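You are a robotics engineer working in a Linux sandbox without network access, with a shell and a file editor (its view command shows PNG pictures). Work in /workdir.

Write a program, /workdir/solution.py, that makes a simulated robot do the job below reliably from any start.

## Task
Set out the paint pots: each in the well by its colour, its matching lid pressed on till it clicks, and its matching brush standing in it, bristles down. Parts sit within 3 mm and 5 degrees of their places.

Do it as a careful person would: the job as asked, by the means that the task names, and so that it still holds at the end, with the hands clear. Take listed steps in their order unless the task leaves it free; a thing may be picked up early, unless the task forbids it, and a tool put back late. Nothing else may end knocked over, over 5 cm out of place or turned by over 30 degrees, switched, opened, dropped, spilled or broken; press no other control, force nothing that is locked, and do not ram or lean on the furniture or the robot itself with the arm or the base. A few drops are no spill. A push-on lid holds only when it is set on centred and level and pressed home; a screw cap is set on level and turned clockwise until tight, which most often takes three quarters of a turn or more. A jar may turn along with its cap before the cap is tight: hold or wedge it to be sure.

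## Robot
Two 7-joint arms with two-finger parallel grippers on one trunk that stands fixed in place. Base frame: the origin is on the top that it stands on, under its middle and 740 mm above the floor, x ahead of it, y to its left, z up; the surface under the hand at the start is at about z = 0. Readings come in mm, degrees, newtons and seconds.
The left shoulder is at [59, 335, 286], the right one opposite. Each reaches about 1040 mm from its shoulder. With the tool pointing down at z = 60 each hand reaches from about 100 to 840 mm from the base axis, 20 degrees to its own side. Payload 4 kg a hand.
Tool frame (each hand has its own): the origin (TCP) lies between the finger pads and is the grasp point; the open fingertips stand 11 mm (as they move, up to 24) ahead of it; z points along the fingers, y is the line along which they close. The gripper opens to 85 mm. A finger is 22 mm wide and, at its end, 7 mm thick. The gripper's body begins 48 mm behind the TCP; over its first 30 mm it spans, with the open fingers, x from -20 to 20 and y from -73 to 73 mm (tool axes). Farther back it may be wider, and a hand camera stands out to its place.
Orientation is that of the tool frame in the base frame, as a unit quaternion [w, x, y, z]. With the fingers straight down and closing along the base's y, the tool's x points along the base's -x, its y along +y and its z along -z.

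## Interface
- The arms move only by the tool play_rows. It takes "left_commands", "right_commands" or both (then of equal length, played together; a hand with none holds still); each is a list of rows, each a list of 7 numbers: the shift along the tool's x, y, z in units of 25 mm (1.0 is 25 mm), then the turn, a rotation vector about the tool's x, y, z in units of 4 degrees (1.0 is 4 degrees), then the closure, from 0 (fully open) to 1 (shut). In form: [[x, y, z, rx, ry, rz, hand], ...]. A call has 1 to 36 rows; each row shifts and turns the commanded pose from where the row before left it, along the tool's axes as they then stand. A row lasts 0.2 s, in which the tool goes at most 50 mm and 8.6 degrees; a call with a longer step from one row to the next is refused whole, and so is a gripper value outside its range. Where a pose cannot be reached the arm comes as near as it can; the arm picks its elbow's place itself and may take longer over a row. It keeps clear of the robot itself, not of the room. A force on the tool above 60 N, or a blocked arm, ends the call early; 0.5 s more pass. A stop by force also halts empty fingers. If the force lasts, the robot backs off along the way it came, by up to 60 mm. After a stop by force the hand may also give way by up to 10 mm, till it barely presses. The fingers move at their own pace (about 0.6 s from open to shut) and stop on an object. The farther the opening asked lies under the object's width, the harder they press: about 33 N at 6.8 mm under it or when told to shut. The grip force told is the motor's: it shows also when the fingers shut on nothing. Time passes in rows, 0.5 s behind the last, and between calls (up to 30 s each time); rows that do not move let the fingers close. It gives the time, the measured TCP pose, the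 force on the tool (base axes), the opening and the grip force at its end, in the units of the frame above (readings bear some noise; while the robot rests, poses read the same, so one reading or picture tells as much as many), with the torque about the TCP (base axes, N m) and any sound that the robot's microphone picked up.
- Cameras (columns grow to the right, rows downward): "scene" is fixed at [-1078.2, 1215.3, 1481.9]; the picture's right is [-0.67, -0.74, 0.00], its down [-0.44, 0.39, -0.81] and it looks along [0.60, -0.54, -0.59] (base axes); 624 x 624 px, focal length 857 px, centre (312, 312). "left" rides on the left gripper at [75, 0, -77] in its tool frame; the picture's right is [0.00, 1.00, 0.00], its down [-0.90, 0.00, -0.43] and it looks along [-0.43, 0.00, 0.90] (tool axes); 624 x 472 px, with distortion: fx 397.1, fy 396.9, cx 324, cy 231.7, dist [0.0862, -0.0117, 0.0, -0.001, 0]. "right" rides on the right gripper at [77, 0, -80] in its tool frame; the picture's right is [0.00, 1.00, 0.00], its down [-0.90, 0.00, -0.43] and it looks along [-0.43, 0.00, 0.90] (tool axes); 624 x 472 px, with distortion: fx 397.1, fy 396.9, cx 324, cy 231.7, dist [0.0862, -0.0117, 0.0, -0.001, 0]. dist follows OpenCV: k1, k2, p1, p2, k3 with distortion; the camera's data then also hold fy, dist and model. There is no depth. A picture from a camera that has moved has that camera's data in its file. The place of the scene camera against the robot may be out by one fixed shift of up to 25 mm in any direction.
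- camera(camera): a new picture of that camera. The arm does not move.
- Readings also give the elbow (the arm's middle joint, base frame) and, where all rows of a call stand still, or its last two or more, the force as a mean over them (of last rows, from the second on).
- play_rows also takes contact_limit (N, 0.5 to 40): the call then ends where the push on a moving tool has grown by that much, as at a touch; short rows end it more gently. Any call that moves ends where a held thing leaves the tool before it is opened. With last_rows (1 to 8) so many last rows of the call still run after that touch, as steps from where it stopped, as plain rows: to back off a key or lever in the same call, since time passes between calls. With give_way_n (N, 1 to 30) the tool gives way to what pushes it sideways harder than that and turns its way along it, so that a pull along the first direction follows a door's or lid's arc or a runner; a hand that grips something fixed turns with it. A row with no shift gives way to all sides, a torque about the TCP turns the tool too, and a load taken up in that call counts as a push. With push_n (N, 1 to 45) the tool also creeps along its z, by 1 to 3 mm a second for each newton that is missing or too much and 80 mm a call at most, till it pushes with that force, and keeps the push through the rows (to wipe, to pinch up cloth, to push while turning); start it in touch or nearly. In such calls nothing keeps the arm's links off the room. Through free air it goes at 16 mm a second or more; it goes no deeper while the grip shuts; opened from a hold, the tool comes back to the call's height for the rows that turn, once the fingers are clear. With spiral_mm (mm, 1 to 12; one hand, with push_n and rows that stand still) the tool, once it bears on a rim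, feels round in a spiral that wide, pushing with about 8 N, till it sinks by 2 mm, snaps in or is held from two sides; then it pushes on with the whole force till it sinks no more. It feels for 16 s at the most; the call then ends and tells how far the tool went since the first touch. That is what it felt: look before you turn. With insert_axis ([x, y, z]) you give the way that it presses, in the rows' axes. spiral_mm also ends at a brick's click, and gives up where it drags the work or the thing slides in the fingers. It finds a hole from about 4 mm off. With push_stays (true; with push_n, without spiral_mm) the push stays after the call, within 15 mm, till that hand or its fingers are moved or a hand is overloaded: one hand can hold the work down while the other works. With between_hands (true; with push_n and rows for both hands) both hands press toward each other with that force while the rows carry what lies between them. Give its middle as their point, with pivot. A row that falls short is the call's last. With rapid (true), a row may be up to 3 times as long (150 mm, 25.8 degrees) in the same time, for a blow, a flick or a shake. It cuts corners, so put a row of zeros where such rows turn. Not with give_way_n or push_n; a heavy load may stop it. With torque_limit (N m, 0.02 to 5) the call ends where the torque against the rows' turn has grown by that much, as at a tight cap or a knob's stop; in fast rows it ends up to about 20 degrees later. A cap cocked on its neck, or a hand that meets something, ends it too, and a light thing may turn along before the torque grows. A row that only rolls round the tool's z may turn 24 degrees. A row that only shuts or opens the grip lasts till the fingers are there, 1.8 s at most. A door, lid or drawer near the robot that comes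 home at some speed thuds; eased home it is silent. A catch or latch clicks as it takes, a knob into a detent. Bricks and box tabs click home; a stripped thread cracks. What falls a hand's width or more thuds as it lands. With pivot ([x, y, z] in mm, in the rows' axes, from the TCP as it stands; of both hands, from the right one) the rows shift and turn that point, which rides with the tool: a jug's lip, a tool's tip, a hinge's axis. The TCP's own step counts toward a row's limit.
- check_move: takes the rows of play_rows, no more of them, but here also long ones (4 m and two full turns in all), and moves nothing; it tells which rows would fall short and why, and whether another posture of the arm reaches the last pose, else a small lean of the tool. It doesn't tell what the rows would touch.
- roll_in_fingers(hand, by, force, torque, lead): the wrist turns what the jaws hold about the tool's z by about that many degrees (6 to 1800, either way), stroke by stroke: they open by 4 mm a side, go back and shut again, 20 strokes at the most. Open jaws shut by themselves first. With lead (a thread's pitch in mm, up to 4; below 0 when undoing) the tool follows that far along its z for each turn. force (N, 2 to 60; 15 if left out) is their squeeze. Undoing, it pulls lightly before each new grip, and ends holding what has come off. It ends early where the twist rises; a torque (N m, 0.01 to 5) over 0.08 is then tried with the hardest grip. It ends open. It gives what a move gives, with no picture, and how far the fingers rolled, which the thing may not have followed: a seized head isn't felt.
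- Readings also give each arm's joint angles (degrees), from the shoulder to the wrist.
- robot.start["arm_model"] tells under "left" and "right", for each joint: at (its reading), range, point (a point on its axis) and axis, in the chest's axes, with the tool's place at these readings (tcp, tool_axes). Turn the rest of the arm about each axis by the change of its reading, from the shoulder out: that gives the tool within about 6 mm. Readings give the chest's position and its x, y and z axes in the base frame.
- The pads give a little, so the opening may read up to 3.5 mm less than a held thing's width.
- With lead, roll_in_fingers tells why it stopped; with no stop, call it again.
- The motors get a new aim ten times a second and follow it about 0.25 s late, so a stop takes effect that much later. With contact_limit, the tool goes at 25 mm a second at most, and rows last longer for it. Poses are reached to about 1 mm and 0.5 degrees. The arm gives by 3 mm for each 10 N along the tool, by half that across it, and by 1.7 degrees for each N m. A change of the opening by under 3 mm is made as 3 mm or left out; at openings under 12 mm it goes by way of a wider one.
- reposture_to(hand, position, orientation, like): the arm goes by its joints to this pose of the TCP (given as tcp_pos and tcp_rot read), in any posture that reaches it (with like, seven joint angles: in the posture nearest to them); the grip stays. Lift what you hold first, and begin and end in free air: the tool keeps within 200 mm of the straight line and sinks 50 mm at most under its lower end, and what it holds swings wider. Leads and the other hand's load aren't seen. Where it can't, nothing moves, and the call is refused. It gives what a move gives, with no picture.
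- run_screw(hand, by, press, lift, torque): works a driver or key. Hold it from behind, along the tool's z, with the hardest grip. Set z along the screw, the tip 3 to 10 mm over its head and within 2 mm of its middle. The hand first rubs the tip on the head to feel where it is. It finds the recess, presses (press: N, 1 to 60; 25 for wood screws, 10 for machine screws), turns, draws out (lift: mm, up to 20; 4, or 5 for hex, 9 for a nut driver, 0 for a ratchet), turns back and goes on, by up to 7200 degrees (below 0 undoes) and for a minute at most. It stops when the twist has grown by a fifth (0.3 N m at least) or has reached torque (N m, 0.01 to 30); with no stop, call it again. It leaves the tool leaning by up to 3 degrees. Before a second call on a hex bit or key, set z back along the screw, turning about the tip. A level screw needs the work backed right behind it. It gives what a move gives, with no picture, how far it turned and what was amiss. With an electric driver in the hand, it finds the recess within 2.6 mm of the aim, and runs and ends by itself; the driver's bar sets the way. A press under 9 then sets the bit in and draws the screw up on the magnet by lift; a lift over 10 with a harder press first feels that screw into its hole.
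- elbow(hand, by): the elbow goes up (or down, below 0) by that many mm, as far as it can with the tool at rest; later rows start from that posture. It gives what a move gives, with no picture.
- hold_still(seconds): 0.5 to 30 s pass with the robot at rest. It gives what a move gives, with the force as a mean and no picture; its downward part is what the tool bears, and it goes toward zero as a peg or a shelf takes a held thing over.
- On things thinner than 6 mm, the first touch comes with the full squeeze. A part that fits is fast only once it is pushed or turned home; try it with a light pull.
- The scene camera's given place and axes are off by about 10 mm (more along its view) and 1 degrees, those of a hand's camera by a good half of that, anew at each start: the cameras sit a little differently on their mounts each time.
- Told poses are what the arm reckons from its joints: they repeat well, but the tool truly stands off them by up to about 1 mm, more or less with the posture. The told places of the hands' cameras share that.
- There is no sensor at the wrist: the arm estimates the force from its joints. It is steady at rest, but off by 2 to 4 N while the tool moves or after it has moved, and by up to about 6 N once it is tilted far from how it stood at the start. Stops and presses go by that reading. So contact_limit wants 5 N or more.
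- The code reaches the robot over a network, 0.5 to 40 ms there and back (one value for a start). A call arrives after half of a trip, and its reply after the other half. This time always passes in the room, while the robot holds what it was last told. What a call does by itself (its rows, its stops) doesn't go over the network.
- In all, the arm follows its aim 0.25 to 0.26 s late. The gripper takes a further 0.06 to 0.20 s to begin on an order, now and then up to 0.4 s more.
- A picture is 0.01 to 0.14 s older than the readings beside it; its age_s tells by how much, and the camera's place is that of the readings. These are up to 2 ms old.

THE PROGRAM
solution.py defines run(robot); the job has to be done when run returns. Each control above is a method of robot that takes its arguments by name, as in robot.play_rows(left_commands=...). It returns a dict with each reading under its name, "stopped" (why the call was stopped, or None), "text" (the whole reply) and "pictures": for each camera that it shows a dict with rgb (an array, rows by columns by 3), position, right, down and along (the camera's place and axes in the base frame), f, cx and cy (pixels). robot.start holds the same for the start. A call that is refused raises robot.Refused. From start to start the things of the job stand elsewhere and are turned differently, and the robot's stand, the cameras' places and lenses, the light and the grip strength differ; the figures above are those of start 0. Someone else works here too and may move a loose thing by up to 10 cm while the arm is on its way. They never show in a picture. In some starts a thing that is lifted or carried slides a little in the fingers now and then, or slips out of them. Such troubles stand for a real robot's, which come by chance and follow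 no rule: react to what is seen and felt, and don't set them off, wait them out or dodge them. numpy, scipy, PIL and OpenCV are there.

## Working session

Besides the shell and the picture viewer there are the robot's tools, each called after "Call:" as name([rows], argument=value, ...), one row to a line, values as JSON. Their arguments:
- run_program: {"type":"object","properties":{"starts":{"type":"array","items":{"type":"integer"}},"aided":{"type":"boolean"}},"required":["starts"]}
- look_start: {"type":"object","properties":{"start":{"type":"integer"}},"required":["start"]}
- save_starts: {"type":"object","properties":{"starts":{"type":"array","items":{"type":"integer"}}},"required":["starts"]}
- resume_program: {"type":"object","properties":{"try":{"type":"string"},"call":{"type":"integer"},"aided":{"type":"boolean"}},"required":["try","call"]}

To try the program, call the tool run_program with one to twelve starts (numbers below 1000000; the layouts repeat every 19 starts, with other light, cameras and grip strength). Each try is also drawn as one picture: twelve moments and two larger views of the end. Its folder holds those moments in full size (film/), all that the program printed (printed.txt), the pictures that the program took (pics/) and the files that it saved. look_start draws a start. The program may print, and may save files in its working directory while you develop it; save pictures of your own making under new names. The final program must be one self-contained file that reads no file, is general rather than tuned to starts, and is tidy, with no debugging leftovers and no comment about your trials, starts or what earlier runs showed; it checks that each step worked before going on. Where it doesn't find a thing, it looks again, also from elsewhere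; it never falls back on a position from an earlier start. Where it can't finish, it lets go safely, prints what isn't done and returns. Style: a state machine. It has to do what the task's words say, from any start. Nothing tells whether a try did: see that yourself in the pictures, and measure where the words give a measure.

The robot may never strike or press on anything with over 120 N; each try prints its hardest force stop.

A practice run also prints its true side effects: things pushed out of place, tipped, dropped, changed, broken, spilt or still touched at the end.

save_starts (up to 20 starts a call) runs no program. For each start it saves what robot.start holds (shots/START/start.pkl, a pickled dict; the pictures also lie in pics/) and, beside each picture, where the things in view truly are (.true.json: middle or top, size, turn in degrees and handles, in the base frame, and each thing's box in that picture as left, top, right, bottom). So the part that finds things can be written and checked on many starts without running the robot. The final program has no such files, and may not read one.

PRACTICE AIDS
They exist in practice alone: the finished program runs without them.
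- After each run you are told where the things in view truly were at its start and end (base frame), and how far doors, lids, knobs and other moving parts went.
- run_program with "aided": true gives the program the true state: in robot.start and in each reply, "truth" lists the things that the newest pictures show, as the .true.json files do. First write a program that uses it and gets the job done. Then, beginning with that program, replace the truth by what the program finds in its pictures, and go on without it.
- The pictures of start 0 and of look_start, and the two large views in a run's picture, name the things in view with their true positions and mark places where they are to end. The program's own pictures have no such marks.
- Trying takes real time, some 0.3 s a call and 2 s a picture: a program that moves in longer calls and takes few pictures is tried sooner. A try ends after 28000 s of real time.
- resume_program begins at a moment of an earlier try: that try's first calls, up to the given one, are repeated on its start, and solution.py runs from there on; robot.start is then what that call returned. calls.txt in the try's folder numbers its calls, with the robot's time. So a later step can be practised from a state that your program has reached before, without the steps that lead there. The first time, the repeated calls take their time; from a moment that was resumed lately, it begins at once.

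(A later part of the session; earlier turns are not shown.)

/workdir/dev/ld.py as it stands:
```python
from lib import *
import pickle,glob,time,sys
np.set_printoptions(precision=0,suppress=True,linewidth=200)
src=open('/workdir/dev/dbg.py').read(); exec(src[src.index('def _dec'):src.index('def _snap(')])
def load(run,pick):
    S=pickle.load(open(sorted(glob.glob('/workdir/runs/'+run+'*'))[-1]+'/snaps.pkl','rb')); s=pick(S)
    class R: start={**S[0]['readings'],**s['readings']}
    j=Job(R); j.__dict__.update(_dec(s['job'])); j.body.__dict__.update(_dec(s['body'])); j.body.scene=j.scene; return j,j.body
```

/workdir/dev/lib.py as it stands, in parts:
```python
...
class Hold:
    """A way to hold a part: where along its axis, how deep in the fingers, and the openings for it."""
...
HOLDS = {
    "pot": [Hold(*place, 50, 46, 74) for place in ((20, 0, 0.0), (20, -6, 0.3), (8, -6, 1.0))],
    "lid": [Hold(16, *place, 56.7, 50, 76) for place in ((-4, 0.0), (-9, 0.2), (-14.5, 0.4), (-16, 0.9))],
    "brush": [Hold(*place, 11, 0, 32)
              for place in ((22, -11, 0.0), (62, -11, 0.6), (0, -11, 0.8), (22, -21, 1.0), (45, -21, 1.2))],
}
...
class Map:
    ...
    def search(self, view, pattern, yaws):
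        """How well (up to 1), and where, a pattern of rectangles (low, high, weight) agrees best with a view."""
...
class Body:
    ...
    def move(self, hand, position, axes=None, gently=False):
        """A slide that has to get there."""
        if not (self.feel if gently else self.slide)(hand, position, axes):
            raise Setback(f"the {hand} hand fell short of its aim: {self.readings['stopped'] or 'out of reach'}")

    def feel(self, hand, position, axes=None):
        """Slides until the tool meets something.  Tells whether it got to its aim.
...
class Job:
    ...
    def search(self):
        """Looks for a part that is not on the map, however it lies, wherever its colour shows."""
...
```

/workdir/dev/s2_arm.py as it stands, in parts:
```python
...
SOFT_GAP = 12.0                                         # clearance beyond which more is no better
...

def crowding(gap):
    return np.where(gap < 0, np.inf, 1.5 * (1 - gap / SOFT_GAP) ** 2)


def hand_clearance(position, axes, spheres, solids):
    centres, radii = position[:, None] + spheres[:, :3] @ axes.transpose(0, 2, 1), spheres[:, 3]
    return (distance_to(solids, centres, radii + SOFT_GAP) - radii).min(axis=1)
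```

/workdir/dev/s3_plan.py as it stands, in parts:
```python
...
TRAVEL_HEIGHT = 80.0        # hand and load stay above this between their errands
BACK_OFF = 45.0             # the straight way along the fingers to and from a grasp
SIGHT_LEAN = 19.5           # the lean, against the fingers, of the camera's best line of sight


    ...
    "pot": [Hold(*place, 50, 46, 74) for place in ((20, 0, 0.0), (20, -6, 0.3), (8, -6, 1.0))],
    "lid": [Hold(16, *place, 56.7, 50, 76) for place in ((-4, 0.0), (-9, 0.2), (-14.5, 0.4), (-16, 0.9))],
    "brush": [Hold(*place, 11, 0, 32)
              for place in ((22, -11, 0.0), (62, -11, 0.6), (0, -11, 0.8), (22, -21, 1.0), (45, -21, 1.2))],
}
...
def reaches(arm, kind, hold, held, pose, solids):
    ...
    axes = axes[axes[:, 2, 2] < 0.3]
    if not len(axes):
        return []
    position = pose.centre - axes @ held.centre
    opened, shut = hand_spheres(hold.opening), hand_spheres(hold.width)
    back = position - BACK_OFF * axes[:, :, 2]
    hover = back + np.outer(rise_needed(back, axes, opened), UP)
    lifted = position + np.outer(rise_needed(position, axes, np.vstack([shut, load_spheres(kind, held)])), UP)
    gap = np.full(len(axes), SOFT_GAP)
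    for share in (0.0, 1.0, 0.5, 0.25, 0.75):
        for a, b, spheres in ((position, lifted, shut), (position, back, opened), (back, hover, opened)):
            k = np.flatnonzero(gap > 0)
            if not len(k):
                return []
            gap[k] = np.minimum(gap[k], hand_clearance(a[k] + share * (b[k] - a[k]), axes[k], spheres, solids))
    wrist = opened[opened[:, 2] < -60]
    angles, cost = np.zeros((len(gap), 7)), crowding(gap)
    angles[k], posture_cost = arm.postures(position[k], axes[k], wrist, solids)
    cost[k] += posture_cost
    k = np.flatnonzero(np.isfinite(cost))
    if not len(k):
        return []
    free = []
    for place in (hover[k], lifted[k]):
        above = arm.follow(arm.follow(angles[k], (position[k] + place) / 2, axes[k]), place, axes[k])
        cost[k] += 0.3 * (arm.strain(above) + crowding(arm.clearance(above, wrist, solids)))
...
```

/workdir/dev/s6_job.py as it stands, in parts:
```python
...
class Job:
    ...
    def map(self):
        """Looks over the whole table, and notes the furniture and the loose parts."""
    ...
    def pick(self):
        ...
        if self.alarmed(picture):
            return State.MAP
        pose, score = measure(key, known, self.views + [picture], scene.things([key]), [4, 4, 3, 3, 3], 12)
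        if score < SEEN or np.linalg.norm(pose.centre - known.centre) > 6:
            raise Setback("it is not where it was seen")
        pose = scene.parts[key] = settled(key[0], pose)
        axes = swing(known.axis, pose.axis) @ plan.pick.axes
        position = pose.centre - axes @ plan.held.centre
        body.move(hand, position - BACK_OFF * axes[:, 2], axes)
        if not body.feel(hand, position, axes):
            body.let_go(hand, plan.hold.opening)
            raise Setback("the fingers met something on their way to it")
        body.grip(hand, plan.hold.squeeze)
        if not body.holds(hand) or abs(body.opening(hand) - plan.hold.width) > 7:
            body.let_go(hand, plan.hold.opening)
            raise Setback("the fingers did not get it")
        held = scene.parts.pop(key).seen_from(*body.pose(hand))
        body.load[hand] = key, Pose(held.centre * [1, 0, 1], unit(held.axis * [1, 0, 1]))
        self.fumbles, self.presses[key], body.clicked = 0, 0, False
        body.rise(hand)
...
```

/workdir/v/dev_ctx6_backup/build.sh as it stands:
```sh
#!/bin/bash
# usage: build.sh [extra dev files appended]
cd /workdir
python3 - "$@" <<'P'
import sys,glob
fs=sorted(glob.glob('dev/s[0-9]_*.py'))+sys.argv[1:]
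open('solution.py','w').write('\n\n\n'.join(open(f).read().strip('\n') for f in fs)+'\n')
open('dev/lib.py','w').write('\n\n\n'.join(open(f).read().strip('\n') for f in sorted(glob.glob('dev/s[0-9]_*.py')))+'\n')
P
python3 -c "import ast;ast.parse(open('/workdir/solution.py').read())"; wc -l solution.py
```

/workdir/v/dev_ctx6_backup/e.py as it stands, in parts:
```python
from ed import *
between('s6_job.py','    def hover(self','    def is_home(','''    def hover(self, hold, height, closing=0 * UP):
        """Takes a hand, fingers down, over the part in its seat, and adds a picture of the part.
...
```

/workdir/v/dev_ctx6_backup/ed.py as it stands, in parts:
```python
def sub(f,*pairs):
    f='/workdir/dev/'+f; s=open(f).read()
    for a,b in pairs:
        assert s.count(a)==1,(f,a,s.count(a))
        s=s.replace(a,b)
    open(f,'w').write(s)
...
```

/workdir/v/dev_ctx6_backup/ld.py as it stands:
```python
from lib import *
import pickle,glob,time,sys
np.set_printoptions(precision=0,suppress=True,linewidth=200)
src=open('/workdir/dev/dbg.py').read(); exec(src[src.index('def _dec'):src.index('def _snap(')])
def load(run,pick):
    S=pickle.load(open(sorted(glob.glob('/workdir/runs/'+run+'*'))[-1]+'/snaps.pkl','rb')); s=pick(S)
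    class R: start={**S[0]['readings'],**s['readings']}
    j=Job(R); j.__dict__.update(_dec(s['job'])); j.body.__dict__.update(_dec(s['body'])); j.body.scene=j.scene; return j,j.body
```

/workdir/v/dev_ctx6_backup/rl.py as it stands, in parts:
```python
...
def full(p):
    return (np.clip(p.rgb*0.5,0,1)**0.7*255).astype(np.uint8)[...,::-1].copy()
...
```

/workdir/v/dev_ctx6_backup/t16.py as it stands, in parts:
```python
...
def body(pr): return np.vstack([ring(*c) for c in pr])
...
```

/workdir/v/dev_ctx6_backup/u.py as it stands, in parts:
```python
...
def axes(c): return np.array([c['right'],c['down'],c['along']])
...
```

```bash
cd /workdir/dev; cat > /tmp/a.txt <<'P'
lib.crowding=lambda gap: np.where(gap < 0, np.inf, 1.5 * (1 - gap / 12) ** 2+3*np.maximum(1-gap/5,0)**2)
lib.HOLDS['brush'][:]=[Hold(*pl,11,0,32) for pl in ((22,-16,0.0),(12,-16,0.2),(62,-16,0.6),(0,-16,0.8),(22,-21,0.8),(12,-21,1.0),(45,-21,1.2))]
P
(time python3 t53.py brush "$(cat /tmp/a.txt)") > /tmp/o1 2>&1 & 
(time python3 t53.py potlid) > /tmp/o2 2>&1 ; wait; cat /tmp/o1; cat /tmp/o2 | cut -c1-330
```

```text
0 l22,-21 l-90 r20 g6.0/12 c3.7 | l45,-21 l-90 r2 g1.4/12 c7.3 | l22,-16 l-75 r10 g3.4/12 c3.7 | l12,-21 l-75 r30 g0.7/12 c10.7 | r22,-21 l90 r0 g2.4/12 c8.0 | l12,-21 l-75 r20 g4.5/12 c5.4
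1 l22,-21 l-75 r19 g4.7/12 c3.6 | l0,-16 l-60 r9 g1.9/7 c5.2 | r22,-21 l90 r21 g6.8/12 c5.2 | r22,-21 l90 r1 g1.9/12 c8.1 | r12,-21 l90 r29 g3.9/12 c6.0
2 l22,-21 l-90 r20 g5.6/12 c3.9 | l22,-16 l-90 r11 g5.6/12 c4.2 | r22,-21 l-90 r29 g3.9/12 c4.5
3 l22,-16 l-90 r5 g5.3/12 c3.1 | l12,-16 l-75 r5 g5.3/12 c3.2 | l22,-16 l-90 r5 g5.3/12 c4.1 | l12,-21 l-75 r15 g6.2/12 c4.0
4 r12,-21 l-75 r21 g4.2/12 c4.1 | l12,-21 l-60 r9 g6.2/12 c3.3 | r12,-21 l-75 r21 g4.2/12 c4.6 | l12,-21 l-60 r15 g4.0/12 c5.0 | r22,-16 l-90 r15 g4.1/8 c3.7
5 l22,-16 l-90 r12 g3.8/12 c3.6 | l22,-16 l-75 r2 g5.3/12 c2.7 | l0,-16 l-75 r13 g1.8/11 c5.7 | l12,-16 l-75 r3 g6.0/12 c3.8
6 r22,-16 l-75 r5 g5.5/12 c3.1 | r12,-21 l-75 r24 g3.1/12 c5.2 | r12,-21 l-75 r14 g6.5/12 c3.8 | r12,-21 l-75 r14 g6.5/12 c4.1
7 l12,-16 l-75 r2 g6.4/12 c3.0 | l22,-16 l-75 r3 g4.9/12 c2.9 | l22,-16 l-75 r2 g5.3/12 c2.9 | l22,-16 l-75 r3 g5.8/12 c2.9
8 l22,-16 l-90 r8 g6.7/12 c3.4 | l22,-16 l-75 r2 g4.7/12 c2.8 | l12,-16 l-75 r8 g4.3/12 c3.2 | l12,-16 l-75 r2 g6.4/12 c2.9
9 l22,-16 l-90 r10 g5.8/12 c3.0 | l22,-16 l-75 r0 g5.0/12 c2.7 | l22,-16 l-75 r10 g3.3/12 c3.3 | l22,-16 l-75 r0 g5.4/12 c2.7
10 l22,-16 l-90 r4 g5.8/12 c3.3 | l0,-16 l-75 r4 g5.6/6 c4.8 | none | l22,-21 l-75 r25 g2.9/12 c8.0
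11 r12,-16 l-75 r8 g4.2/12 c3.6 | r22,-21 l90 r28 g4.4/11 c5.4 | r22,-16 l-75 r8 g3.7/9 c4.1 | r12,-21 l-75 r18 g5.4/12 c4.0
12 l22,-16 l-90 r10 g5.9/12 c3.2 | l22,-16 l-75 r1 g6.2/12 c2.8 | l22,-16 l-75 r1 g5.7/12 c3.2 | l22,-16 l-75 r0 g5.7/12 c3.0 | l22,-16 l-60 r7 g5.7/12 c2.5
13 r22,-21 l-75 r15 g3.2/12 c4.5 | none | r45,-21 l-90 r0 g1.6/12 c9.1 +12 | r45,-21 l-90 r0 g2.7/12 c7.8 +12 | r22,-21 l-75 r24 g2.1/12 c5.3 | r22,-21 l-90 r24 g4.2/12 c5.7
14 l12,-21 l-60 r4 g7.9/12 c3.0 | l12,-16 l-75 r4 g5.8/12 c2.9 | l12,-16 l-75 r4 g5.7/12 c3.0 | l12,-16 l-75 r4 g5.7/12 c3.0
15 r22,-21 l-75 r18 g4.9/12 c3.6 | l0,-16 l-60 r2 g4.5/11 c3.6 | r22,-21 l-75 r18 g4.6/11 c4.0 | r22,-16 l-90 r8 g6.8/9 c3.3
16 l22,-16 l-60 r3 g3.9/12 c2.8 | l22,-16 l-75 r2 g4.9/12 c2.5 | l22,-16 l-75 r3 g6.1/12 c2.5 | l22,-16 l-75 r2 g5.2/12 c2.6 | r22,-21 l-90 r3 g1.0/8 c9.2
17 l22,-21 l-90 r18 g7.3/12 c4.0 | l0,-16 l-75 r2 g6.5/11 c3.8 | r22,-16 l-90 r12 g5.3/12 c3.8 | r45,-21 l-75 r17 g3.1/12 c5.1 | r22,-21 l-90 r22 g6.5/12 c3.6
18 l22,-21 l-90 r28 g4.1/12 c4.3 | r22,-21 l90 r32 g2.6/12 c6.5 | r12,-16 l90 r11 g5.5/12 c4.9 | r45,-21 l-90 r5 g0.5/12 c8.7 | r22,-21 l-90 r22 g5.0/12 c4.1
83 [(1, 3), (2, 8), (3, 13), (4, 24), (5, 42), (6, 67)]

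real	3m12.835s
user	3m11.031s
sys	0m0.023s
0 r20,0 l0 r0 g12.0/12 c0.3 | l20,0 l0 r0 g12.0/12 c0.6 | l20,0 l0 r0 g12.0/12 c1.3 | l20,0 l0 r0 g12.0/12 c0.7 | l20,0 l0 r0 g12.0/12 c0.7 | r20,-6 l-15 r0 g12.0/12 c1.5 | r16,-14.5 l0 r4 g10.1/12 c2.2 | r16,-14.5 l0 r4 g9.2/12 c2.4 | r16,-4 l0 r0 g12.0/12 c1.6 | l16,-14.5 l0 r0 g5.9/8 c2.8 | none | l16,-9 l15 r2 g12.0/12 c2.7
1 r20,0 l0 r0 g12.0/12 c0.5 | r20,0 l0 r0 g12.0/12 c0.8 | r20,-6 l-15 r0 g12.0/12 c1.7 | r20,-6 l-15 r0 g12.0/12 c1.5 | l20,0 l0 r0 g9.7/12 c0.4 | l16,-9 l-60 r5 g12.0/12 c6.1 | l16,-14.5 l0 r0 g5.9/8 c3.0 | l16,-14.5 l45 r23 g3.7/2 c6.0 | l16,-14.5 l0 r0 g5.9/8 c2.8
2 r16,-4 l15 r1 g11.0/12 c2.8 | none | l16,-9 l-45 r6 g12.0/12 c5.1 | none | l16,-14.5 l0 r10 g9.1/6 c2.4 | l16,-14.5 l0 r0 g5.9/8 c2.8
3 r20,0 l0 r0 g12.0/12 c0.5 | l20,0 l0 r0 g12.0/12 c1.0 | l20,-6 l-15 r0 g12.0/12 c1.5 | r20,0 l0 r0 g12.0/12 c0.8 | r16,-14.5 l0 r0 g5.9/6 c2.8 | r16,-4 l0 r0 g12.0/8 c1.3 | l16,-14.5 l0 r0 g5.9/12 c2.9 | l16,-14.5 l0 r0 g6.0/12 c2.8
4 l20,0 l0 r0 g12.0/12 c0.3 | r20,0 l0 r0 g12.0/11 c1.1 | r20,-6 l-15 r0 g12.0/12 c1.5 | l20,0 l0 r0 g12.0/12 c0.6 | r16,-14.5 l0 r0 g5.9/12 c2.8 | r16,-14.5 l0 r0 g5.9/8 c2.9 | l16,-4 l15 r1 g11.4/12 c2.8 | l16,-14.5 l0 r0 g5.9/12 c2.8
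5 l20,0 l0 r0 g12.0/11 c0.3 | r20,0 l0 r2 g12.0/12 c0.3 | r20,0 l0 r0 g12.0/11 c0.4 | r20,-6 l-15 r0 g12.0/12 c1.6 | r20,-6 l-15 r0 g12.0/12 c1.3 | r16,-14.5 l0 r3 g6.5/6 c2.2 | l16,-14.5 l0 r3 g4.2/12 c2.4 | l16,-9 l-45 r12 g10.5/3 c5.1 | l16,-14.5 l0 r4 g9.4/12 c2.3
6 l20,0 l0 r0 g12.0/12 c0.3 | l20,0 l0 r0 g12.0/12 c0.4 | l20,-6 l-15 r0 g12.0/12 c1.5 | r20,-6 l-15 r0 g12.0/12 c1.4 | r16,-14.5 l0 r0 g6.1/12 c2.9 | r16,-14.5 l0 r0 g5.9/8 c3.0 | l16,-14.5 l0 r0 g5.9/12 c2.8 | r16,-14.5 l0 r0 g5.9/8 c4.2
7 l20,-6 l-15 r0 g12.0/12 c1.2 | l20,-6 l0 r0 g12.0/12 c0.9 | l20,0 l0 r0 g12.0/12 c0.6 | r20,-6 l-30 r0 g12.0/12 c2.3 | r20,0 l0 r0 g12.0/12 c0.6 | r16,-14.5 l0 r0 g3.2/8 c2.8 | r16,-9 l15 r2 g11.3/12 c2.8 | l16,-14.5 l0 r0 g5.9/8 c3.0 | l16,-14.5 l-45 r21 g8.8/3 c5.5
8 r20,0 l0 r0 g12.0/12 c0.4 | l20,-6 l0 r0 g12.0/12 c1.2 | r20,-6 l15 r0 g12.0/12 c1.5 | r20,0 l0 r0 g12.0/11 c0.6 | r16,-14.5 l0 r0 g4.4/6 c2.8 | r16,-4 l0 r0 g12.0/8 c1.3 | l16,-14.5 l0 r0 g5.9/12 c2.9 | r16,-14.5 l-30 r30 g1.1/12 c6.2
9 l20,0 l0 r0 g12.0/12 c0.7 | l20,0 l0 r0 g12.0/12 c0.7 | r20,0 l0 r0 g12.0/12 c0.8 | r20,0 l0 r0 g12.0/12 c0.6 | r16,-14.5 l0 r0 g5.9/6 c2.8 | r16,-4 l0 r0 g12.0/8 c1.3 | l16,-14.5 l-45 r21 g9.0/12 c5.2 | l16,-4 l-30 r0 g9.0/12 c3.7
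10 r20,0 l0 r0 g12.0/12 c0.3 | l20,-6 l-15 r0 g12.0/12 c1.4 | l20,-6 l-45 r0 g12.0/12 c3.2 | r20,0 l0 r0 g12.0/12 c0.5 | r16,-14.5 l0 r0 g5.9/12 c2.8 | l16,-9 l-45 r5 g12.0/12 c5.0 | r16,-4 l0 r0 g12.0/12 c1.6 | l16,-14.5 l0 r0 g5.9/12 c2.8
11 l20,0 l0 r0 g12.0/12 c0.3 | l20,0 l0 r0 g12.0/12 c0.4 | r20,-6 l-15 r0 g12.0/12 c1.4 | l20,0 l0 r0 g12.0/12 c0.7 | r16,-14.5 l0 r0 g1.7/6 c2.8 | r16,-4 l0 r0 g12.0/12 c1.4 | l16,-4 l0 r0 g12.0/8 c1.2 | l16,-14.5 l0 r0 g5.9/8 c2.8
12 r20,0 l0 r0 g12.0/11 c0.4 | r20,0 l0 r0 g12.0/12 c0.4 | l20,-6 l-15 r0 g12.0/12 c1.6 | r20,-6 l-15 r0 g12.0/12 c1.4 | l20,-6 l-45 r2 g8.8/7 c5.0 | l16,-4 l-30 r1 g11.4/12 c4.9 | r16,-14.5 l0 r0 g5.9/12 c2.9 | l16,-14.5 l0 r0 g5.9/12 c2.9 | l16,-14.5 l0 r0 g5.9/12 c2.8 | l16,-4 l0 r0 g12.0/12 c1.1
13 r20,0 l0 r0 g12.0/12 c0.5 | l20,-6 l-15 r0 g12.0/12 c1.4 | r20,-6 l-15 r0 g12.0/12 c1.4 | r20,-6 l-15 r0 g12.0/12 c1.3 | l20,-6 l-15 r0 g12.0/12 c1.6 | l20,-6 l-15 r0 g12.0/12 c1.5 | r16,-4 l0 r0 g12.0/3 c1.2 | l16,-14.5 l0 r0 g1.3/8 c3.0 | l16,-4 l0 r0 g12.0/8 c2.0 | l16,-14.5 l0 r0 g5.9/8 c2.8
14 r20,0 l0 r0 g12.0/12 c0.3 | l20,0 l0 r0 g12.0/12 c0.5 | r20,0 l0 r0 g12.0/12 c1.1 | r20,0 l0 r0 g12.0/12 c0.6 | r16,-14.5 l0 r0 g5.9/12 c2.8 | r16,-4 l0 r1 g4.5/12 c2.1 | l16,-4 l0 r0 g12.0/12 c1.3 | l16,-14.5 l0 r0 g6.3/12 c2.8
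15 r20,0 l0 r0 g12.0/12 c0.2 | r20,0 l0 r0 g12.0/12 c1.0 | r20,-6 l-15 r0 g12.0/12 c1.4 | r20,-6 l-15 r0 g12.0/12 c1.4 | r16,-14.5 l0 r4 g9.4/6 c2.3 | l16,-14.5 l0 r0 g5.9/12 c3.2 | l16,-4 l0 r0 g12.0/12 c1.2 | l16,-14.5 l0 r0 g5.9/12 c2.8
16 l20,-6 l-15 r0 g12.0/12 c1.2 | l20,-6 l-15 r0 g12.0/12 c1.6 | l20,-6 l-15 r0 g12.0/12 c1.5 | l20,-6 l-30 r3 g7.5/12 c4.3 | none | r20,0 l0 r0 g12.0/12 c0.7 | none | r20,-6 l-30 r10 g2.8/12 c3.5 | r16,-14.5 l0 r0 g5.9/12 c2.8 | r16,-14.5 l0 r0 g5.9/12 c2.9 | l16,-14.5 l0 r0 g5.9/12 c2.9 | l16,-14.5 l0 r0 g5.9/12 c2.8 | l16,-4 
17 r20,0 l0 r0 g12.0/12 c0.4 | l20,0 l0 r0 g12.0/12 c0.5 | l20,0 l0 r0 g12.0/12 c1.3 | r20,0 l0 r0 g12.0/12 c0.8 | l20,-6 l45 r2 g8.6/7 c4.4 | r16,-14.5 l0 r0 g5.9/6 c2.8 | r16,-14.5 l0 r0 g5.9/12 c2.9 | l16,-4 l0 r0 g12.0/12 c1.3 | l16,-4 l0 r0 g12.0/12 c1.1 | l16,-14.5 l0 r0 g5.9/12 c2.8
18 r20,0 l0 r0 g12.0/12 c0.5 | l20,-6 l-15 r0 g12.0/12 c1.5 | l20,0 l0 r0 g12.0/12 c0.8 | r20,-6 l-30 r0 g9.5/12 c2.5 | l20,-6 l-15 r0 g12.0/12 c1.5 | r16,-14.5 l0 r0 g5.9/12 c2.8 | r16,-14.5 l0 r0 g5.9/12 c2.9 | r16,-4 l0 r0 g12.0/8 c1.5 | l16,-14.5 l0 r0 g5.9/8 c2.8 | l16,-14.5 l0 r0 g5.9/8 c2.8
165 [(1, 0), (2, 3), (3, 4), (4, 6), (5, 9), (6, 45)]

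real	1m27.129s
user	1m26.669s
sys	0m0.056s
```

```bash
cd /workdir; cat > dev/t54.py <<'P'
import glob,re,collections
C=collections.Counter()
for f in sorted(glob.glob('runs/0[123]*/log.txt')):
    T=open(f).read().split('\n'); st=''; w0=None
    for i,l in enumerate(T):
        m=re.match(r"([A-Z]+) (.*) cpu",l)
        if m: st=m[1]; key=m[2]; w0=None; last=None
        m=re.search(r"#\d+ t\d+ play .*\] w ([\d.]+) ([\d.-]+)",l)
        if st=='PICK' and m:
            w=float(m[1])
            if 'contact_limit' in l:
                if w0 is None: continue
                d=w-w0; C[round(d*2)/2]+=1
                if abs(d)>0.9: print(f.split('/')[1],i+1,key,round(d,1),'stop' if 'stopped' in l else '','|',re.sub(r'.*\] w','w',T[i+1])[:40],[x[10:50] for x in T[i:i+8] if 'SETBACK' in x])
            else: w0=w
print(sorted(C.items()))
P
python3 dev/t54.py
```

```text
030_start1011 516 ('brush', 'green') 2.6  | w 0.0 26.1  ['the fingers did not get it']
[(-0.5, 30), (0.0, 586), (0.5, 1), (2.5, 1)]
```

```bash
cd /workdir/dev; python3 - <<'P'
from ed import sub
sub('s2_arm.py',("""def crowding(gap):
    return np.where(gap < 0, np.inf, 1.5 * (1 - gap / SOFT_GAP) ** 2)""",
"""def crowding(gap):
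    \"\"\"The cost of a gap: it grows fast once the gap is as small as the errors of the map.\"\"\"
    return np.where(gap < 0, np.inf, 1.5 * (1 - gap / SOFT_GAP) ** 2 + 3 * np.maximum(1 - gap / 5, 0) ** 2)"""))
sub('s3_plan.py',("""    "brush": [Hold(*place, 11, 0, 32)
              for place in ((22, -11, 0.0), (62, -11, 0.6), (0, -11, 0.8), (22, -21, 1.0), (45, -21, 1.2))],""",
"""    "brush": [Hold(*place, 11, 0, 32) for place in ((22, -16, 0.0), (12, -16, 0.2), (62, -11, 0.6), (0, -16, 0.8),
                                                    (22, -21, 0.8), (12, -21, 1.0), (45, -21, 1.2), (22, -11, 1.2))],"""))
sub('s6_job.py',("""        body.move(hand, position - BACK_OFF * axes[:, 2], axes)
        if not body.feel(hand, position, axes):
""","""        body.move(hand, position - BACK_OFF * axes[:, 2], axes)
        opening = body.opening(hand)
        if not body.feel(hand, position, axes) or abs(body.opening(hand) - opening) > 1.5:
"""))
P
cd ..; dev/build.sh dev/dbg.py; cd dev; grep -n "limit\|9.0" s6_job.py | head; (python3 t53.py potlid | cut -c1-300 | tail -20) > /tmp/o3 2>&1; diff <(cut -c1-300 /tmp/o2 | sed 's/ c[0-9.]*//g' | head -20) <(sed 's/ c[0-9.]*//g' /tmp/o3) | grep '^>' 
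```

```text
2103 solution.py
7:SLACK = {"pot": 9.0, "lid": 4.5, "brush": 15.0}         # stopped this short of its place, it is in its seat
241:    def plan_home(self, pose, limit=np.inf):
246:        return plan_move(self.body.arms, obstacles, kind, HOLDS[kind], pose, targets, limit)
263:            onward = self.plan_home(pose.raised(-part_points(kind, pose)[:, 2].min()), 9.0)
436:            body.slide(hand, position - 12 * UP, step=3, contact_limit=6)
> 0 r20,0 l0 r0 g12.0/12 | l20,0 l0 r0 g12.0/12 | l20,0 l0 r0 g12.0/12 | l20,0 l0 r0 g12.0/12 | l20,0 l0 r0 g12.0/12 | r20,-6 l-15 r0 g12.0/12 | r16,-14.5 l0 r4 g10.1/12 | r16,-16 l0 r4 g10.7/12 | r16,-4 l0 r0 g12.0/12 | l16,-16 l0 r0 g7.4/8 | none | l
> 1 r20,0 l0 r0 g12.0/12 | r20,0 l0 r0 g12.0/12 | r20,-6 l-15 r0 g12.0/12 | r20,-6 l-15 r0 g12.0/12 | l20,0 l0 r0 g9.7/12 | l16,-9 l-60 r5 g12.0/12 | l16,-16 l0 r0 g7.4/3 | l16,-14.5 l45 r23 g3.7/2 | l16,-16 l0 r0 g7.4/8
> 2 r16,-4 l15 r1 g11.0/12 | none | l16,-14.5 l-45 r15 g9.8/12 | none | l16,-14.5 l0 r10 g9.1/6 | l16,-16 l0 r0 g7.4/3
> 3 r20,0 l0 r0 g12.0/12 | l20,0 l0 r0 g12.0/12 | l20,-6 l-15 r0 g12.0/12 | r20,0 l0 r0 g12.0/12 | r16,-16 l0 r0 g7.4/7 | r16,-4 l0 r0 g12.0/8 | l16,-16 l0 r0 g7.4/12 | l16,-16 l0 r0 g7.5/12
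> 4 l20,0 l0 r0 g12.0/12 | r20,0 l0 r0 g12.0/11 | r20,-6 l-15 r0 g12.0/12 | l20,0 l0 r0 g12.0/12 | r16,-16 l0 r0 g7.4/12 | r16,-16 l0 r0 g7.4/3 | l16,-4 l15 r1 g11.4/12 | l16,-16 l0 r0 g7.4/12
> 5 l20,0 l0 r0 g12.0/11 | r20,0 l0 r2 g12.0/12 | r20,0 l0 r0 g12.0/11 | r20,-6 l-15 r0 g12.0/12 | r20,-6 l-15 r0 g12.0/12 | r16,-14.5 l0 r3 g6.5/6 | l16,-16 l0 r3 g4.3/12 | l16,-9 l-45 r12 g10.5/3 | l16,-14.5 l0 r4 g9.4/12
> 6 l20,0 l0 r0 g12.0/12 | l20,0 l0 r0 g12.0/12 | l20,-6 l-15 r0 g12.0/12 | r20,-6 l-15 r0 g12.0/12 | r16,-16 l0 r0 g7.6/12 | r16,-16 l0 r0 g7.4/3 | l16,-16 l0 r0 g7.4/12 | r16,-16 l0 r0 g7.4/8
> 7 l20,-6 l-15 r0 g12.0/12 | l20,-6 l0 r0 g12.0/12 | l20,0 l0 r0 g12.0/12 | r20,-6 l-30 r0 g12.0/12 | r20,0 l0 r0 g12.0/12 | r16,-16 l0 r0 g3.6/8 | r16,-9 l15 r2 g11.3/12 | l16,-16 l0 r0 g7.4/3 | l16,-14.5 l-45 r21 g8.8/3
> 8 r20,0 l0 r0 g12.0/12 | l20,-6 l0 r0 g12.0/12 | r20,-6 l15 r0 g12.0/12 | r20,0 l0 r0 g12.0/11 | r16,-16 l0 r0 g5.1/7 | r16,-4 l0 r0 g12.0/8 | l16,-16 l0 r0 g7.4/12 | r16,-14.5 l-30 r30 g1.1/12
> 9 l20,0 l0 r0 g12.0/12 | l20,0 l0 r0 g12.0/12 | r20,0 l0 r0 g12.0/12 | r20,0 l0 r0 g12.0/12 | r16,-16 l0 r0 g7.4/7 | r16,-4 l0 r0 g12.0/8 | l16,-14.5 l-45 r21 g9.0/12 | l16,-4 l-30 r0 g9.0/12
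> 10 r20,0 l0 r0 g12.0/12 | l20,-6 l-15 r0 g12.0/12 | l20,-6 l-45 r0 g12.0/12 | r20,0 l0 r0 g12.0/12 | r16,-16 l0 r0 g7.4/12 | l16,-9 l-45 r5 g12.0/12 | r16,-4 l0 r0 g12.0/12 | l16,-16 l0 r0 g7.4/12
> 11 l20,0 l0 r0 g12.0/12 | l20,0 l0 r0 g12.0/12 | r20,-6 l-15 r0 g12.0/12 | l20,0 l0 r0 g12.0/12 | r16,-16 l0 r0 g3.3/7 | r16,-4 l0 r0 g12.0/12 | l16,-4 l0 r0 g12.0/8 | l16,-16 l0 r0 g7.4/3
> 12 r20,0 l0 r0 g12.0/11 | r20,0 l0 r0 g12.0/12 | l20,-6 l-15 r0 g12.0/12 | r20,-6 l-15 r0 g12.0/12 | l20,-6 l-45 r2 g8.8/7 | l16,-9 l-30 r1 g11.2/12 | r16,-16 l0 r0 g7.4/12 | l16,-16 l0 r0 g7.4/12 | l16,-16 l0 r0 g7.4/12 | l16,-4 l0 r0 g12.0/12
> 13 r20,0 l0 r0 g12.0/12 | l20,-6 l-15 r0 g12.0/12 | r20,-6 l-15 r0 g12.0/12 | r20,-6 l-15 r0 g12.0/12 | l20,-6 l-15 r0 g12.0/12 | l20,-6 l-15 r0 g12.0/12 | r16,-4 l0 r0 g12.0/3 | l16,-16 l0 r0 g7.4/8 | l16,-4 l0 r0 g12.0/8 | l16,-16 l0 r0 g7.4/3
> 14 r20,0 l0 r0 g12.0/12 | l20,0 l0 r0 g12.0/12 | r20,0 l0 r0 g12.0/12 | r20,0 l0 r0 g12.0/12 | r16,-16 l0 r0 g7.4/12 | r16,-14.5 l0 r1 g9.2/12 | l16,-4 l0 r0 g12.0/12 | l16,-16 l0 r0 g7.7/12
> 15 r20,0 l0 r0 g12.0/12 | r20,0 l0 r0 g12.0/12 | r20,-6 l-15 r0 g12.0/12 | r20,-6 l-15 r0 g12.0/12 | r16,-14.5 l0 r4 g9.4/6 | l16,-16 l0 r0 g7.4/12 | l16,-4 l0 r0 g12.0/12 | l16,-16 l0 r0 g7.4/12
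> 16 l20,-6 l-15 r0 g12.0/12 | l20,-6 l-15 r0 g12.0/12 | l20,-6 l-15 r0 g12.0/12 | l20,-6 l-30 r3 g7.5/12 | none | r20,0 l0 r0 g12.0/12 | none | r20,-6 l-45 r0 g9.8/8 | r16,-16 l0 r0 g7.4/12 | r16,-16 l0 r0 g7.4/12 | l16,-16 l0 r0 g7.4/12 | l16,-16 l0 r0 g7
> 17 r20,0 l0 r0 g12.0/12 | l20,0 l0 r0 g12.0/12 | l20,0 l0 r0 g12.0/12 | r20,0 l0 r0 g12.0/12 | l20,-6 l45 r2 g8.6/7 | r16,-16 l0 r0 g7.4/7 | r16,-16 l0 r0 g7.4/3 | l16,-4 l0 r0 g12.0/12 | l16,-4 l0 r0 g12.0/12 | l16,-16 l0 r0 g7.4/12
> 18 r20,0 l0 r0 g12.0/12 | l20,-6 l-15 r0 g12.0/12 | l20,0 l0 r0 g12.0/12 | r20,-6 l-30 r0 g9.5/12 | l20,-6 l-15 r0 g12.0/12 | r16,-16 l0 r0 g7.4/12 | r16,-16 l0 r0 g7.4/12 | r16,-4 l0 r0 g12.0/8 | l16,-16 l0 r0 g7.4/8 | l16,-16 l0 r0 g7.4/8
> 165 [(1, 0), (2, 1), (3, 1), (4, 4), (5, 5), (6, 6)]
```

```bash
cd /workdir/dev; python3 - <<'P'
from ed import sub
sub('s3_plan.py',("(-14.5, 0.4), (-16, 0.9))","(-14.5, 0.4), (-16, 1.7))"))
P
cd ..; dev/build.sh dev/dbg.py; cd dev;  (python3 t53.py lid | cut -c1-300 | tail -20) > /tmp/o3 2>&1 &  cd /workdir/dev; python3 t53.py brush > /tmp/o1; wait; cat /tmp/o3; tail -1 /tmp/o1; grep -c none /tmp/o1; grep none /tmp/o1
```

```text
2103 solution.py
0 r16,-14.5 l0 r4 g10.1/12 c3.2 | r16,-14.5 l0 r4 g9.2/12 c3.7 | r16,-4 l0 r0 g12.0/12 c2.6 | l16,-16 l0 r0 g7.4/8 c5.5 | none | l16,-9 l15 r2 g12.0/12 c3.7
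1 l16,-9 l-60 r5 g12.0/12 c7.0 | l16,-16 l0 r0 g7.4/3 c5.8 | l16,-14.5 l45 r23 g3.7/2 c7.1 | l16,-16 l0 r0 g7.4/8 c5.6
2 r16,-4 l15 r1 g11.0/12 c3.7 | none | l16,-14.5 l-45 r15 g9.8/12 c6.0 | none | l16,-14.5 l0 r10 g9.1/6 c3.4 | l16,-16 l0 r0 g7.4/3 c5.6
3 r16,-16 l0 r0 g7.4/7 c5.6 | r16,-4 l0 r0 g12.0/8 c2.3 | l16,-16 l0 r0 g7.4/12 c5.7 | l16,-16 l0 r0 g7.5/12 c5.6
4 r16,-16 l0 r0 g7.4/12 c5.6 | r16,-16 l0 r0 g7.4/3 c5.7 | l16,-4 l15 r1 g11.4/12 c3.8 | l16,-16 l0 r0 g7.4/12 c5.6
5 r16,-14.5 l0 r3 g6.5/6 c3.5 | l16,-14.5 l0 r3 g4.2/12 c3.9 | l16,-9 l-45 r12 g10.5/3 c6.1 | l16,-14.5 l0 r4 g9.4/12 c3.5
6 r16,-16 l0 r0 g7.6/12 c5.7 | r16,-16 l0 r0 g7.4/3 c5.8 | l16,-16 l0 r0 g7.4/12 c5.6 | r16,-16 l0 r0 g7.4/8 c6.9
7 r16,-16 l0 r0 g3.6/8 c5.5 | r16,-9 l15 r2 g11.3/12 c3.8 | l16,-16 l0 r0 g7.4/3 c5.8 | l16,-14.5 l-45 r21 g8.8/3 c6.5
8 r16,-16 l0 r0 g5.1/7 c5.6 | r16,-4 l0 r0 g12.0/8 c2.3 | l16,-16 l0 r0 g7.4/12 c5.7 | r16,-14.5 l-30 r30 g1.1/12 c9.0
9 r16,-16 l0 r0 g7.4/7 c5.6 | r16,-4 l0 r0 g12.0/8 c2.2 | l16,-14.5 l-45 r21 g9.0/12 c6.1 | l16,-4 l-30 r0 g9.0/12 c4.6
10 r16,-16 l0 r0 g7.4/12 c5.6 | l16,-9 l-45 r5 g12.0/12 c5.9 | r16,-4 l0 r0 g12.0/12 c2.5 | l16,-16 l0 r0 g7.4/12 c5.6
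11 r16,-16 l0 r0 g3.3/7 c5.6 | r16,-4 l0 r0 g12.0/12 c2.4 | l16,-4 l0 r0 g12.0/8 c2.1 | l16,-16 l0 r0 g7.4/3 c5.5
12 l16,-9 l-30 r1 g11.2/12 c5.9 | r16,-16 l0 r0 g7.4/12 c5.6 | l16,-16 l0 r0 g7.4/12 c5.6 | l16,-16 l0 r0 g7.4/12 c5.6 | l16,-4 l0 r0 g12.0/12 c2.1
13 r16,-4 l0 r0 g12.0/3 c2.2 | l16,-16 l0 r0 g7.4/8 c5.8 | l16,-4 l0 r0 g12.0/8 c3.0 | l16,-16 l0 r0 g7.4/3 c5.6
14 r16,-16 l0 r0 g7.4/12 c5.6 | r16,-14.5 l0 r1 g9.2/12 c3.3 | l16,-4 l0 r0 g12.0/12 c2.3 | l16,-16 l0 r0 g7.7/12 c5.6
15 r16,-14.5 l0 r4 g9.4/6 c3.5 | l16,-16 l0 r0 g7.4/12 c6.0 | l16,-4 l0 r0 g12.0/12 c2.2 | l16,-16 l0 r0 g7.4/12 c5.5
16 r16,-16 l0 r0 g7.4/12 c5.6 | r16,-16 l0 r0 g7.4/12 c5.7 | l16,-16 l0 r0 g7.4/12 c5.6 | l16,-16 l0 r0 g7.4/12 c5.6 | l16,-4 l0 r0 g10.1/12 c2.2
17 r16,-16 l0 r0 g7.4/7 c5.6 | r16,-16 l0 r0 g7.4/3 c5.7 | l16,-4 l0 r0 g12.0/12 c2.3 | l16,-4 l0 r0 g12.0/12 c2.1 | l16,-16 l0 r0 g7.4/12 c5.6
18 r16,-16 l0 r0 g7.4/12 c5.6 | r16,-16 l0 r0 g7.4/12 c5.7 | r16,-4 l0 r0 g12.0/8 c2.5 | l16,-16 l0 r0 g7.4/8 c5.6 | l16,-16 l0 r0 g7.4/8 c5.6
81 [(1, 0), (2, 1), (3, 1), (4, 4), (5, 5), (6, 6)]
84 [(1, 3), (2, 8), (3, 13), (4, 25), (5, 43), (6, 68)]
1
13 r22,-21 l-75 r15 g3.2/12 c4.5 | none | r45,-21 l-90 r0 g1.6/12 c9.1 +12 | r45,-21 l-90 r0 g2.7/12 c7.8 +12 | r22,-21 l-75 r24 g2.1/12 c5.3 | r22,-21 l-90 r24 g4.2/12 c5.7
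```

```bash
cd /workdir/dev; python3 - <<'P'
from ed import sub
sub('s3_plan.py',("(-14.5, 0.4), (-16, 1.7))","(-14.5, 0.4), (-16, 0.9))"),
("""    gap = np.full(len(axes), SOFT_GAP)
    for share in (0.0, 1.0, 0.5, 0.25, 0.75):
        for a, b, spheres in ((position, lifted, shut), (position, back, opened), (back, hover, opened)):
            k = np.flatnonzero(gap > 0)
            if not len(k):
                return []
            gap[k] = np.minimum(gap[k], hand_clearance(a[k] + share * (b[k] - a[k]), axes[k], spheres, solids))
    wrist = opened[opened[:, 2] < -60]
    angles, cost = np.zeros((len(gap), 7)), crowding(gap)
""","""    gaps = np.full((3, len(axes)), SOFT_GAP)
    for share in (0.0, 1.0, 0.5, 0.25, 0.75):
        for gap, (a, b, spheres) in zip(gaps, ((position, lifted, shut), (position, back, opened), (back, hover, opened))):
            k = np.flatnonzero(gaps.min(axis=0) > 0)
            if not len(k):
                return []
            gap[k] = np.minimum(gap[k], hand_clearance(a[k] + share * (b[k] - a[k]), axes[k], spheres, solids))
    wrist, graze = opened[opened[:, 2] < -60], np.maximum(1 - gaps[1] / MAP_ERROR, 0)
    angles, cost = np.zeros((len(axes), 7)), crowding(gaps.min(axis=0)) + 3 * graze ** 2
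"""),
("""BACK_OFF = 45.0             # the straight way along the fingers to and from a grasp
""","""BACK_OFF = 45.0             # the straight way along the fingers to and from a grasp
MAP_ERROR = 5.0             # on that way, the fingers may graze what is nearer than this
"""))
sub('s2_arm.py',("""def crowding(gap):
    \"\"\"The cost of a gap: it grows fast once the gap is as small as the errors of the map.\"\"\"
    return np.where(gap < 0, np.inf, 1.5 * (1 - gap / SOFT_GAP) ** 2 + 3 * np.maximum(1 - gap / 5, 0) ** 2)""","""def crowding(gap):
    return np.where(gap < 0, np.inf, 1.5 * (1 - gap / SOFT_GAP) ** 2)"""))
sub('s6_job.py',(".min()), 9.0)",".min()), 10.0)"))
P
cd ..; dev/build.sh dev/dbg.py; cd dev;  (python3 t53.py potlid | cut -c1-300 | tail -20) > /tmp/o3 2>&1 &  cd /workdir/dev; python3 t53.py brush > /tmp/o1; wait; diff <(cat /tmp/o2 | head -20| sed 's/ c[0-9.]*//g' | cut -c1-200 | tr '|' '\n') <(sed 's/ c[0-9.]*//g' /tmp/o3| cut -c1-200| tr '|' '\n') | grep '^[<>]'; cat /tmp/o1
```

```text
2103 solution.py
<  l16,-14.5 l0 r3 g4.2/12 
<  l16,-9 l-45 r12 g10.5/3 
<  
>  l16,-14.5 l0 r3 g8.2/12 
>  r16,-9 l-45 r5 g12.0/8 
>  l
<  r16,-14.5 l0 r0 g3.2/8 
>  r16,-14.5 l0 r0 g5.9/8 
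<  r16,-14.5 l0 r0 g4.4/6 
>  r16,-14.5 l0 r0 g5.9/6 
<  r16,-14.5 l-30 r30 g1.1/12
>  r16,-16 l-45 r22 g3.8/11
<  r16,-14.5 l0 r0 g1.7/6 
>  r16,-14.5 l0 r0 g5.9/6 
<  r16,-4 l0 r0 g12.0/3 
<  l16,-14.5 l0 r0 g1.3/
>  r16,-4 l0 r0 g12.0/11 
>  l16,-14.5 l0 r0 g5.9
<  r20,-6 l-30 r10 g2.8/12 
>  r20,-6 l-45 r0 g9.8/8 
<  r16,-
>  r16,-14
< 165 [(1, 0), (2, 3), (3, 4), (4, 6), (5, 9), (6, 45)]
> 165 [(1, 0), (2, 0), (3, 0), (4, 2), (5, 3), (6, 43)]
0 l22,-21 l-90 r20 g6.0/12 c3.7 | l45,-21 l-90 r2 g1.4/12 c6.6 | l22,-16 l-75 r10 g3.4/12 c3.7 | l12,-21 l-75 r30 g0.7/9 c10.3 | r22,-21 l90 r0 g2.4/12 c7.0 | l12,-21 l-75 r20 g4.5/12 c5.4
1 l22,-21 l-75 r19 g4.7/12 c3.6 | l0,-16 l-60 r9 g1.9/7 c5.2 | r22,-21 l90 r21 g6.8/12 c5.2 | r22,-21 l90 r1 g1.9/12 c7.1 | r12,-21 l90 r29 g3.9/12 c6.0
2 l22,-21 l-90 r20 g5.6/12 c3.9 | l22,-16 l-90 r11 g5.6/12 c4.2 | r22,-21 l-90 r29 g3.9/12 c4.5
3 l22,-16 l-90 r5 g5.3/12 c3.1 | l12,-16 l-75 r5 g5.3/12 c3.2 | l22,-16 l-90 r5 g5.3/12 c4.1 | l12,-21 l-75 r15 g6.2/12 c4.0
4 r12,-21 l-75 r21 g4.2/12 c4.1 | l12,-16 l-60 r1 g4.9/12 c3.2 | r12,-21 l-75 r21 g4.2/12 c4.6 | l12,-21 l-60 r15 g4.0/12 c5.0 | r22,-16 l-90 r15 g4.1/8 c3.7
5 l22,-16 l-90 r12 g3.8/12 c3.6 | l22,-16 l-75 r2 g5.3/12 c2.7 | l0,-16 l-75 r13 g1.8/11 c5.6 | l12,-16 l-75 r3 g6.0/12 c3.3
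6 r22,-16 l-75 r5 g5.5/12 c3.1 | r12,-21 l-75 r24 g3.1/12 c5.2 | r12,-21 l-75 r14 g6.5/12 c3.8 | r12,-21 l-75 r14 g6.5/12 c4.1
7 l12,-16 l-75 r2 g6.4/12 c3.0 | l22,-16 l-75 r3 g4.9/12 c2.9 | l22,-16 l-75 r2 g5.3/12 c2.9 | l22,-16 l-75 r3 g5.8/12 c2.9
8 l22,-16 l-90 r8 g6.7/12 c3.4 | l22,-16 l-75 r2 g4.7/12 c2.8 | l12,-16 l-75 r8 g4.3/12 c3.2 | l12,-16 l-75 r2 g6.4/12 c2.9
9 l22,-16 l-90 r10 g5.8/12 c3.0 | l22,-16 l-75 r0 g5.0/12 c2.7 | l22,-16 l-75 r10 g3.3/12 c3.3 | l22,-16 l-75 r0 g5.4/12 c2.7
10 l22,-16 l-90 r4 g5.8/12 c3.3 | l0,-16 l-75 r4 g5.6/6 c4.8 | l22,-11 l-90 r4 g3.1/9 c8.9 +12 | l0,-16 l-75 r15 g1.7/11 c7.8
11 r12,-16 l-75 r8 g4.2/12 c3.6 | r22,-21 l90 r28 g4.4/11 c5.4 | r22,-16 l-75 r8 g3.7/9 c4.1 | r12,-21 l-75 r18 g5.4/12 c4.0
12 l22,-16 l-90 r10 g5.9/12 c3.2 | l12,-16 l-60 r1 g5.1/12 c2.8 | l12,-16 l-60 r1 g5.1/12 c3.1 | l12,-16 l-60 r0 g5.3/12 c2.9 | l22,-16 l-60 r7 g5.7/12 c2.5
13 r22,-21 l-75 r15 g3.2/12 c4.5 | none | r45,-21 l-90 r0 g1.6/12 c7.9 +12 | r45,-21 l-90 r0 g2.7/12 c6.9 +12 | r22,-21 l-75 r24 g2.1/12 c5.3 | r22,-21 l-90 r24 g4.2/12 c5.7
14 l12,-21 l-60 r4 g7.9/12 c3.0 | l12,-16 l-75 r4 g5.8/12 c2.9 | l12,-16 l-75 r4 g5.7/12 c3.0 | l12,-16 l-75 r4 g5.7/12 c3.0
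15 r22,-21 l-75 r18 g4.9/12 c3.6 | l0,-16 l-60 r2 g4.5/11 c3.4 | r22,-21 l-75 r18 g4.6/11 c4.0 | r22,-16 l-90 r8 g6.8/9 c3.3
16 l22,-16 l-60 r3 g3.9/12 c2.6 | l22,-16 l-75 r2 g4.9/12 c2.5 | l22,-16 l-75 r3 g6.1/12 c2.5 | l22,-16 l-75 r2 g5.2/12 c2.6 | r22,-21 l-90 r3 g1.0/8 c8.5
17 l22,-21 l-90 r18 g7.3/12 c4.0 | l0,-16 l-75 r2 g6.5/11 c3.8 | r22,-16 l-90 r12 g5.3/12 c3.8 | r12,-21 l-75 r36 g5.7/12 c4.4 | r22,-21 l-90 r22 g6.5/12 c3.6
18 l22,-21 l-90 r28 g4.1/12 c4.3 | r22,-21 l90 r32 g2.6/12 c6.5 | r12,-16 l90 r11 g5.5/12 c4.9 | r45,-21 l-90 r5 g0.5/12 c8.3 | r22,-21 l-90 r22 g5.0/12 c4.1
84 [(1, 3), (2, 9), (3, 13), (4, 24), (5, 43), (6, 70)]
```

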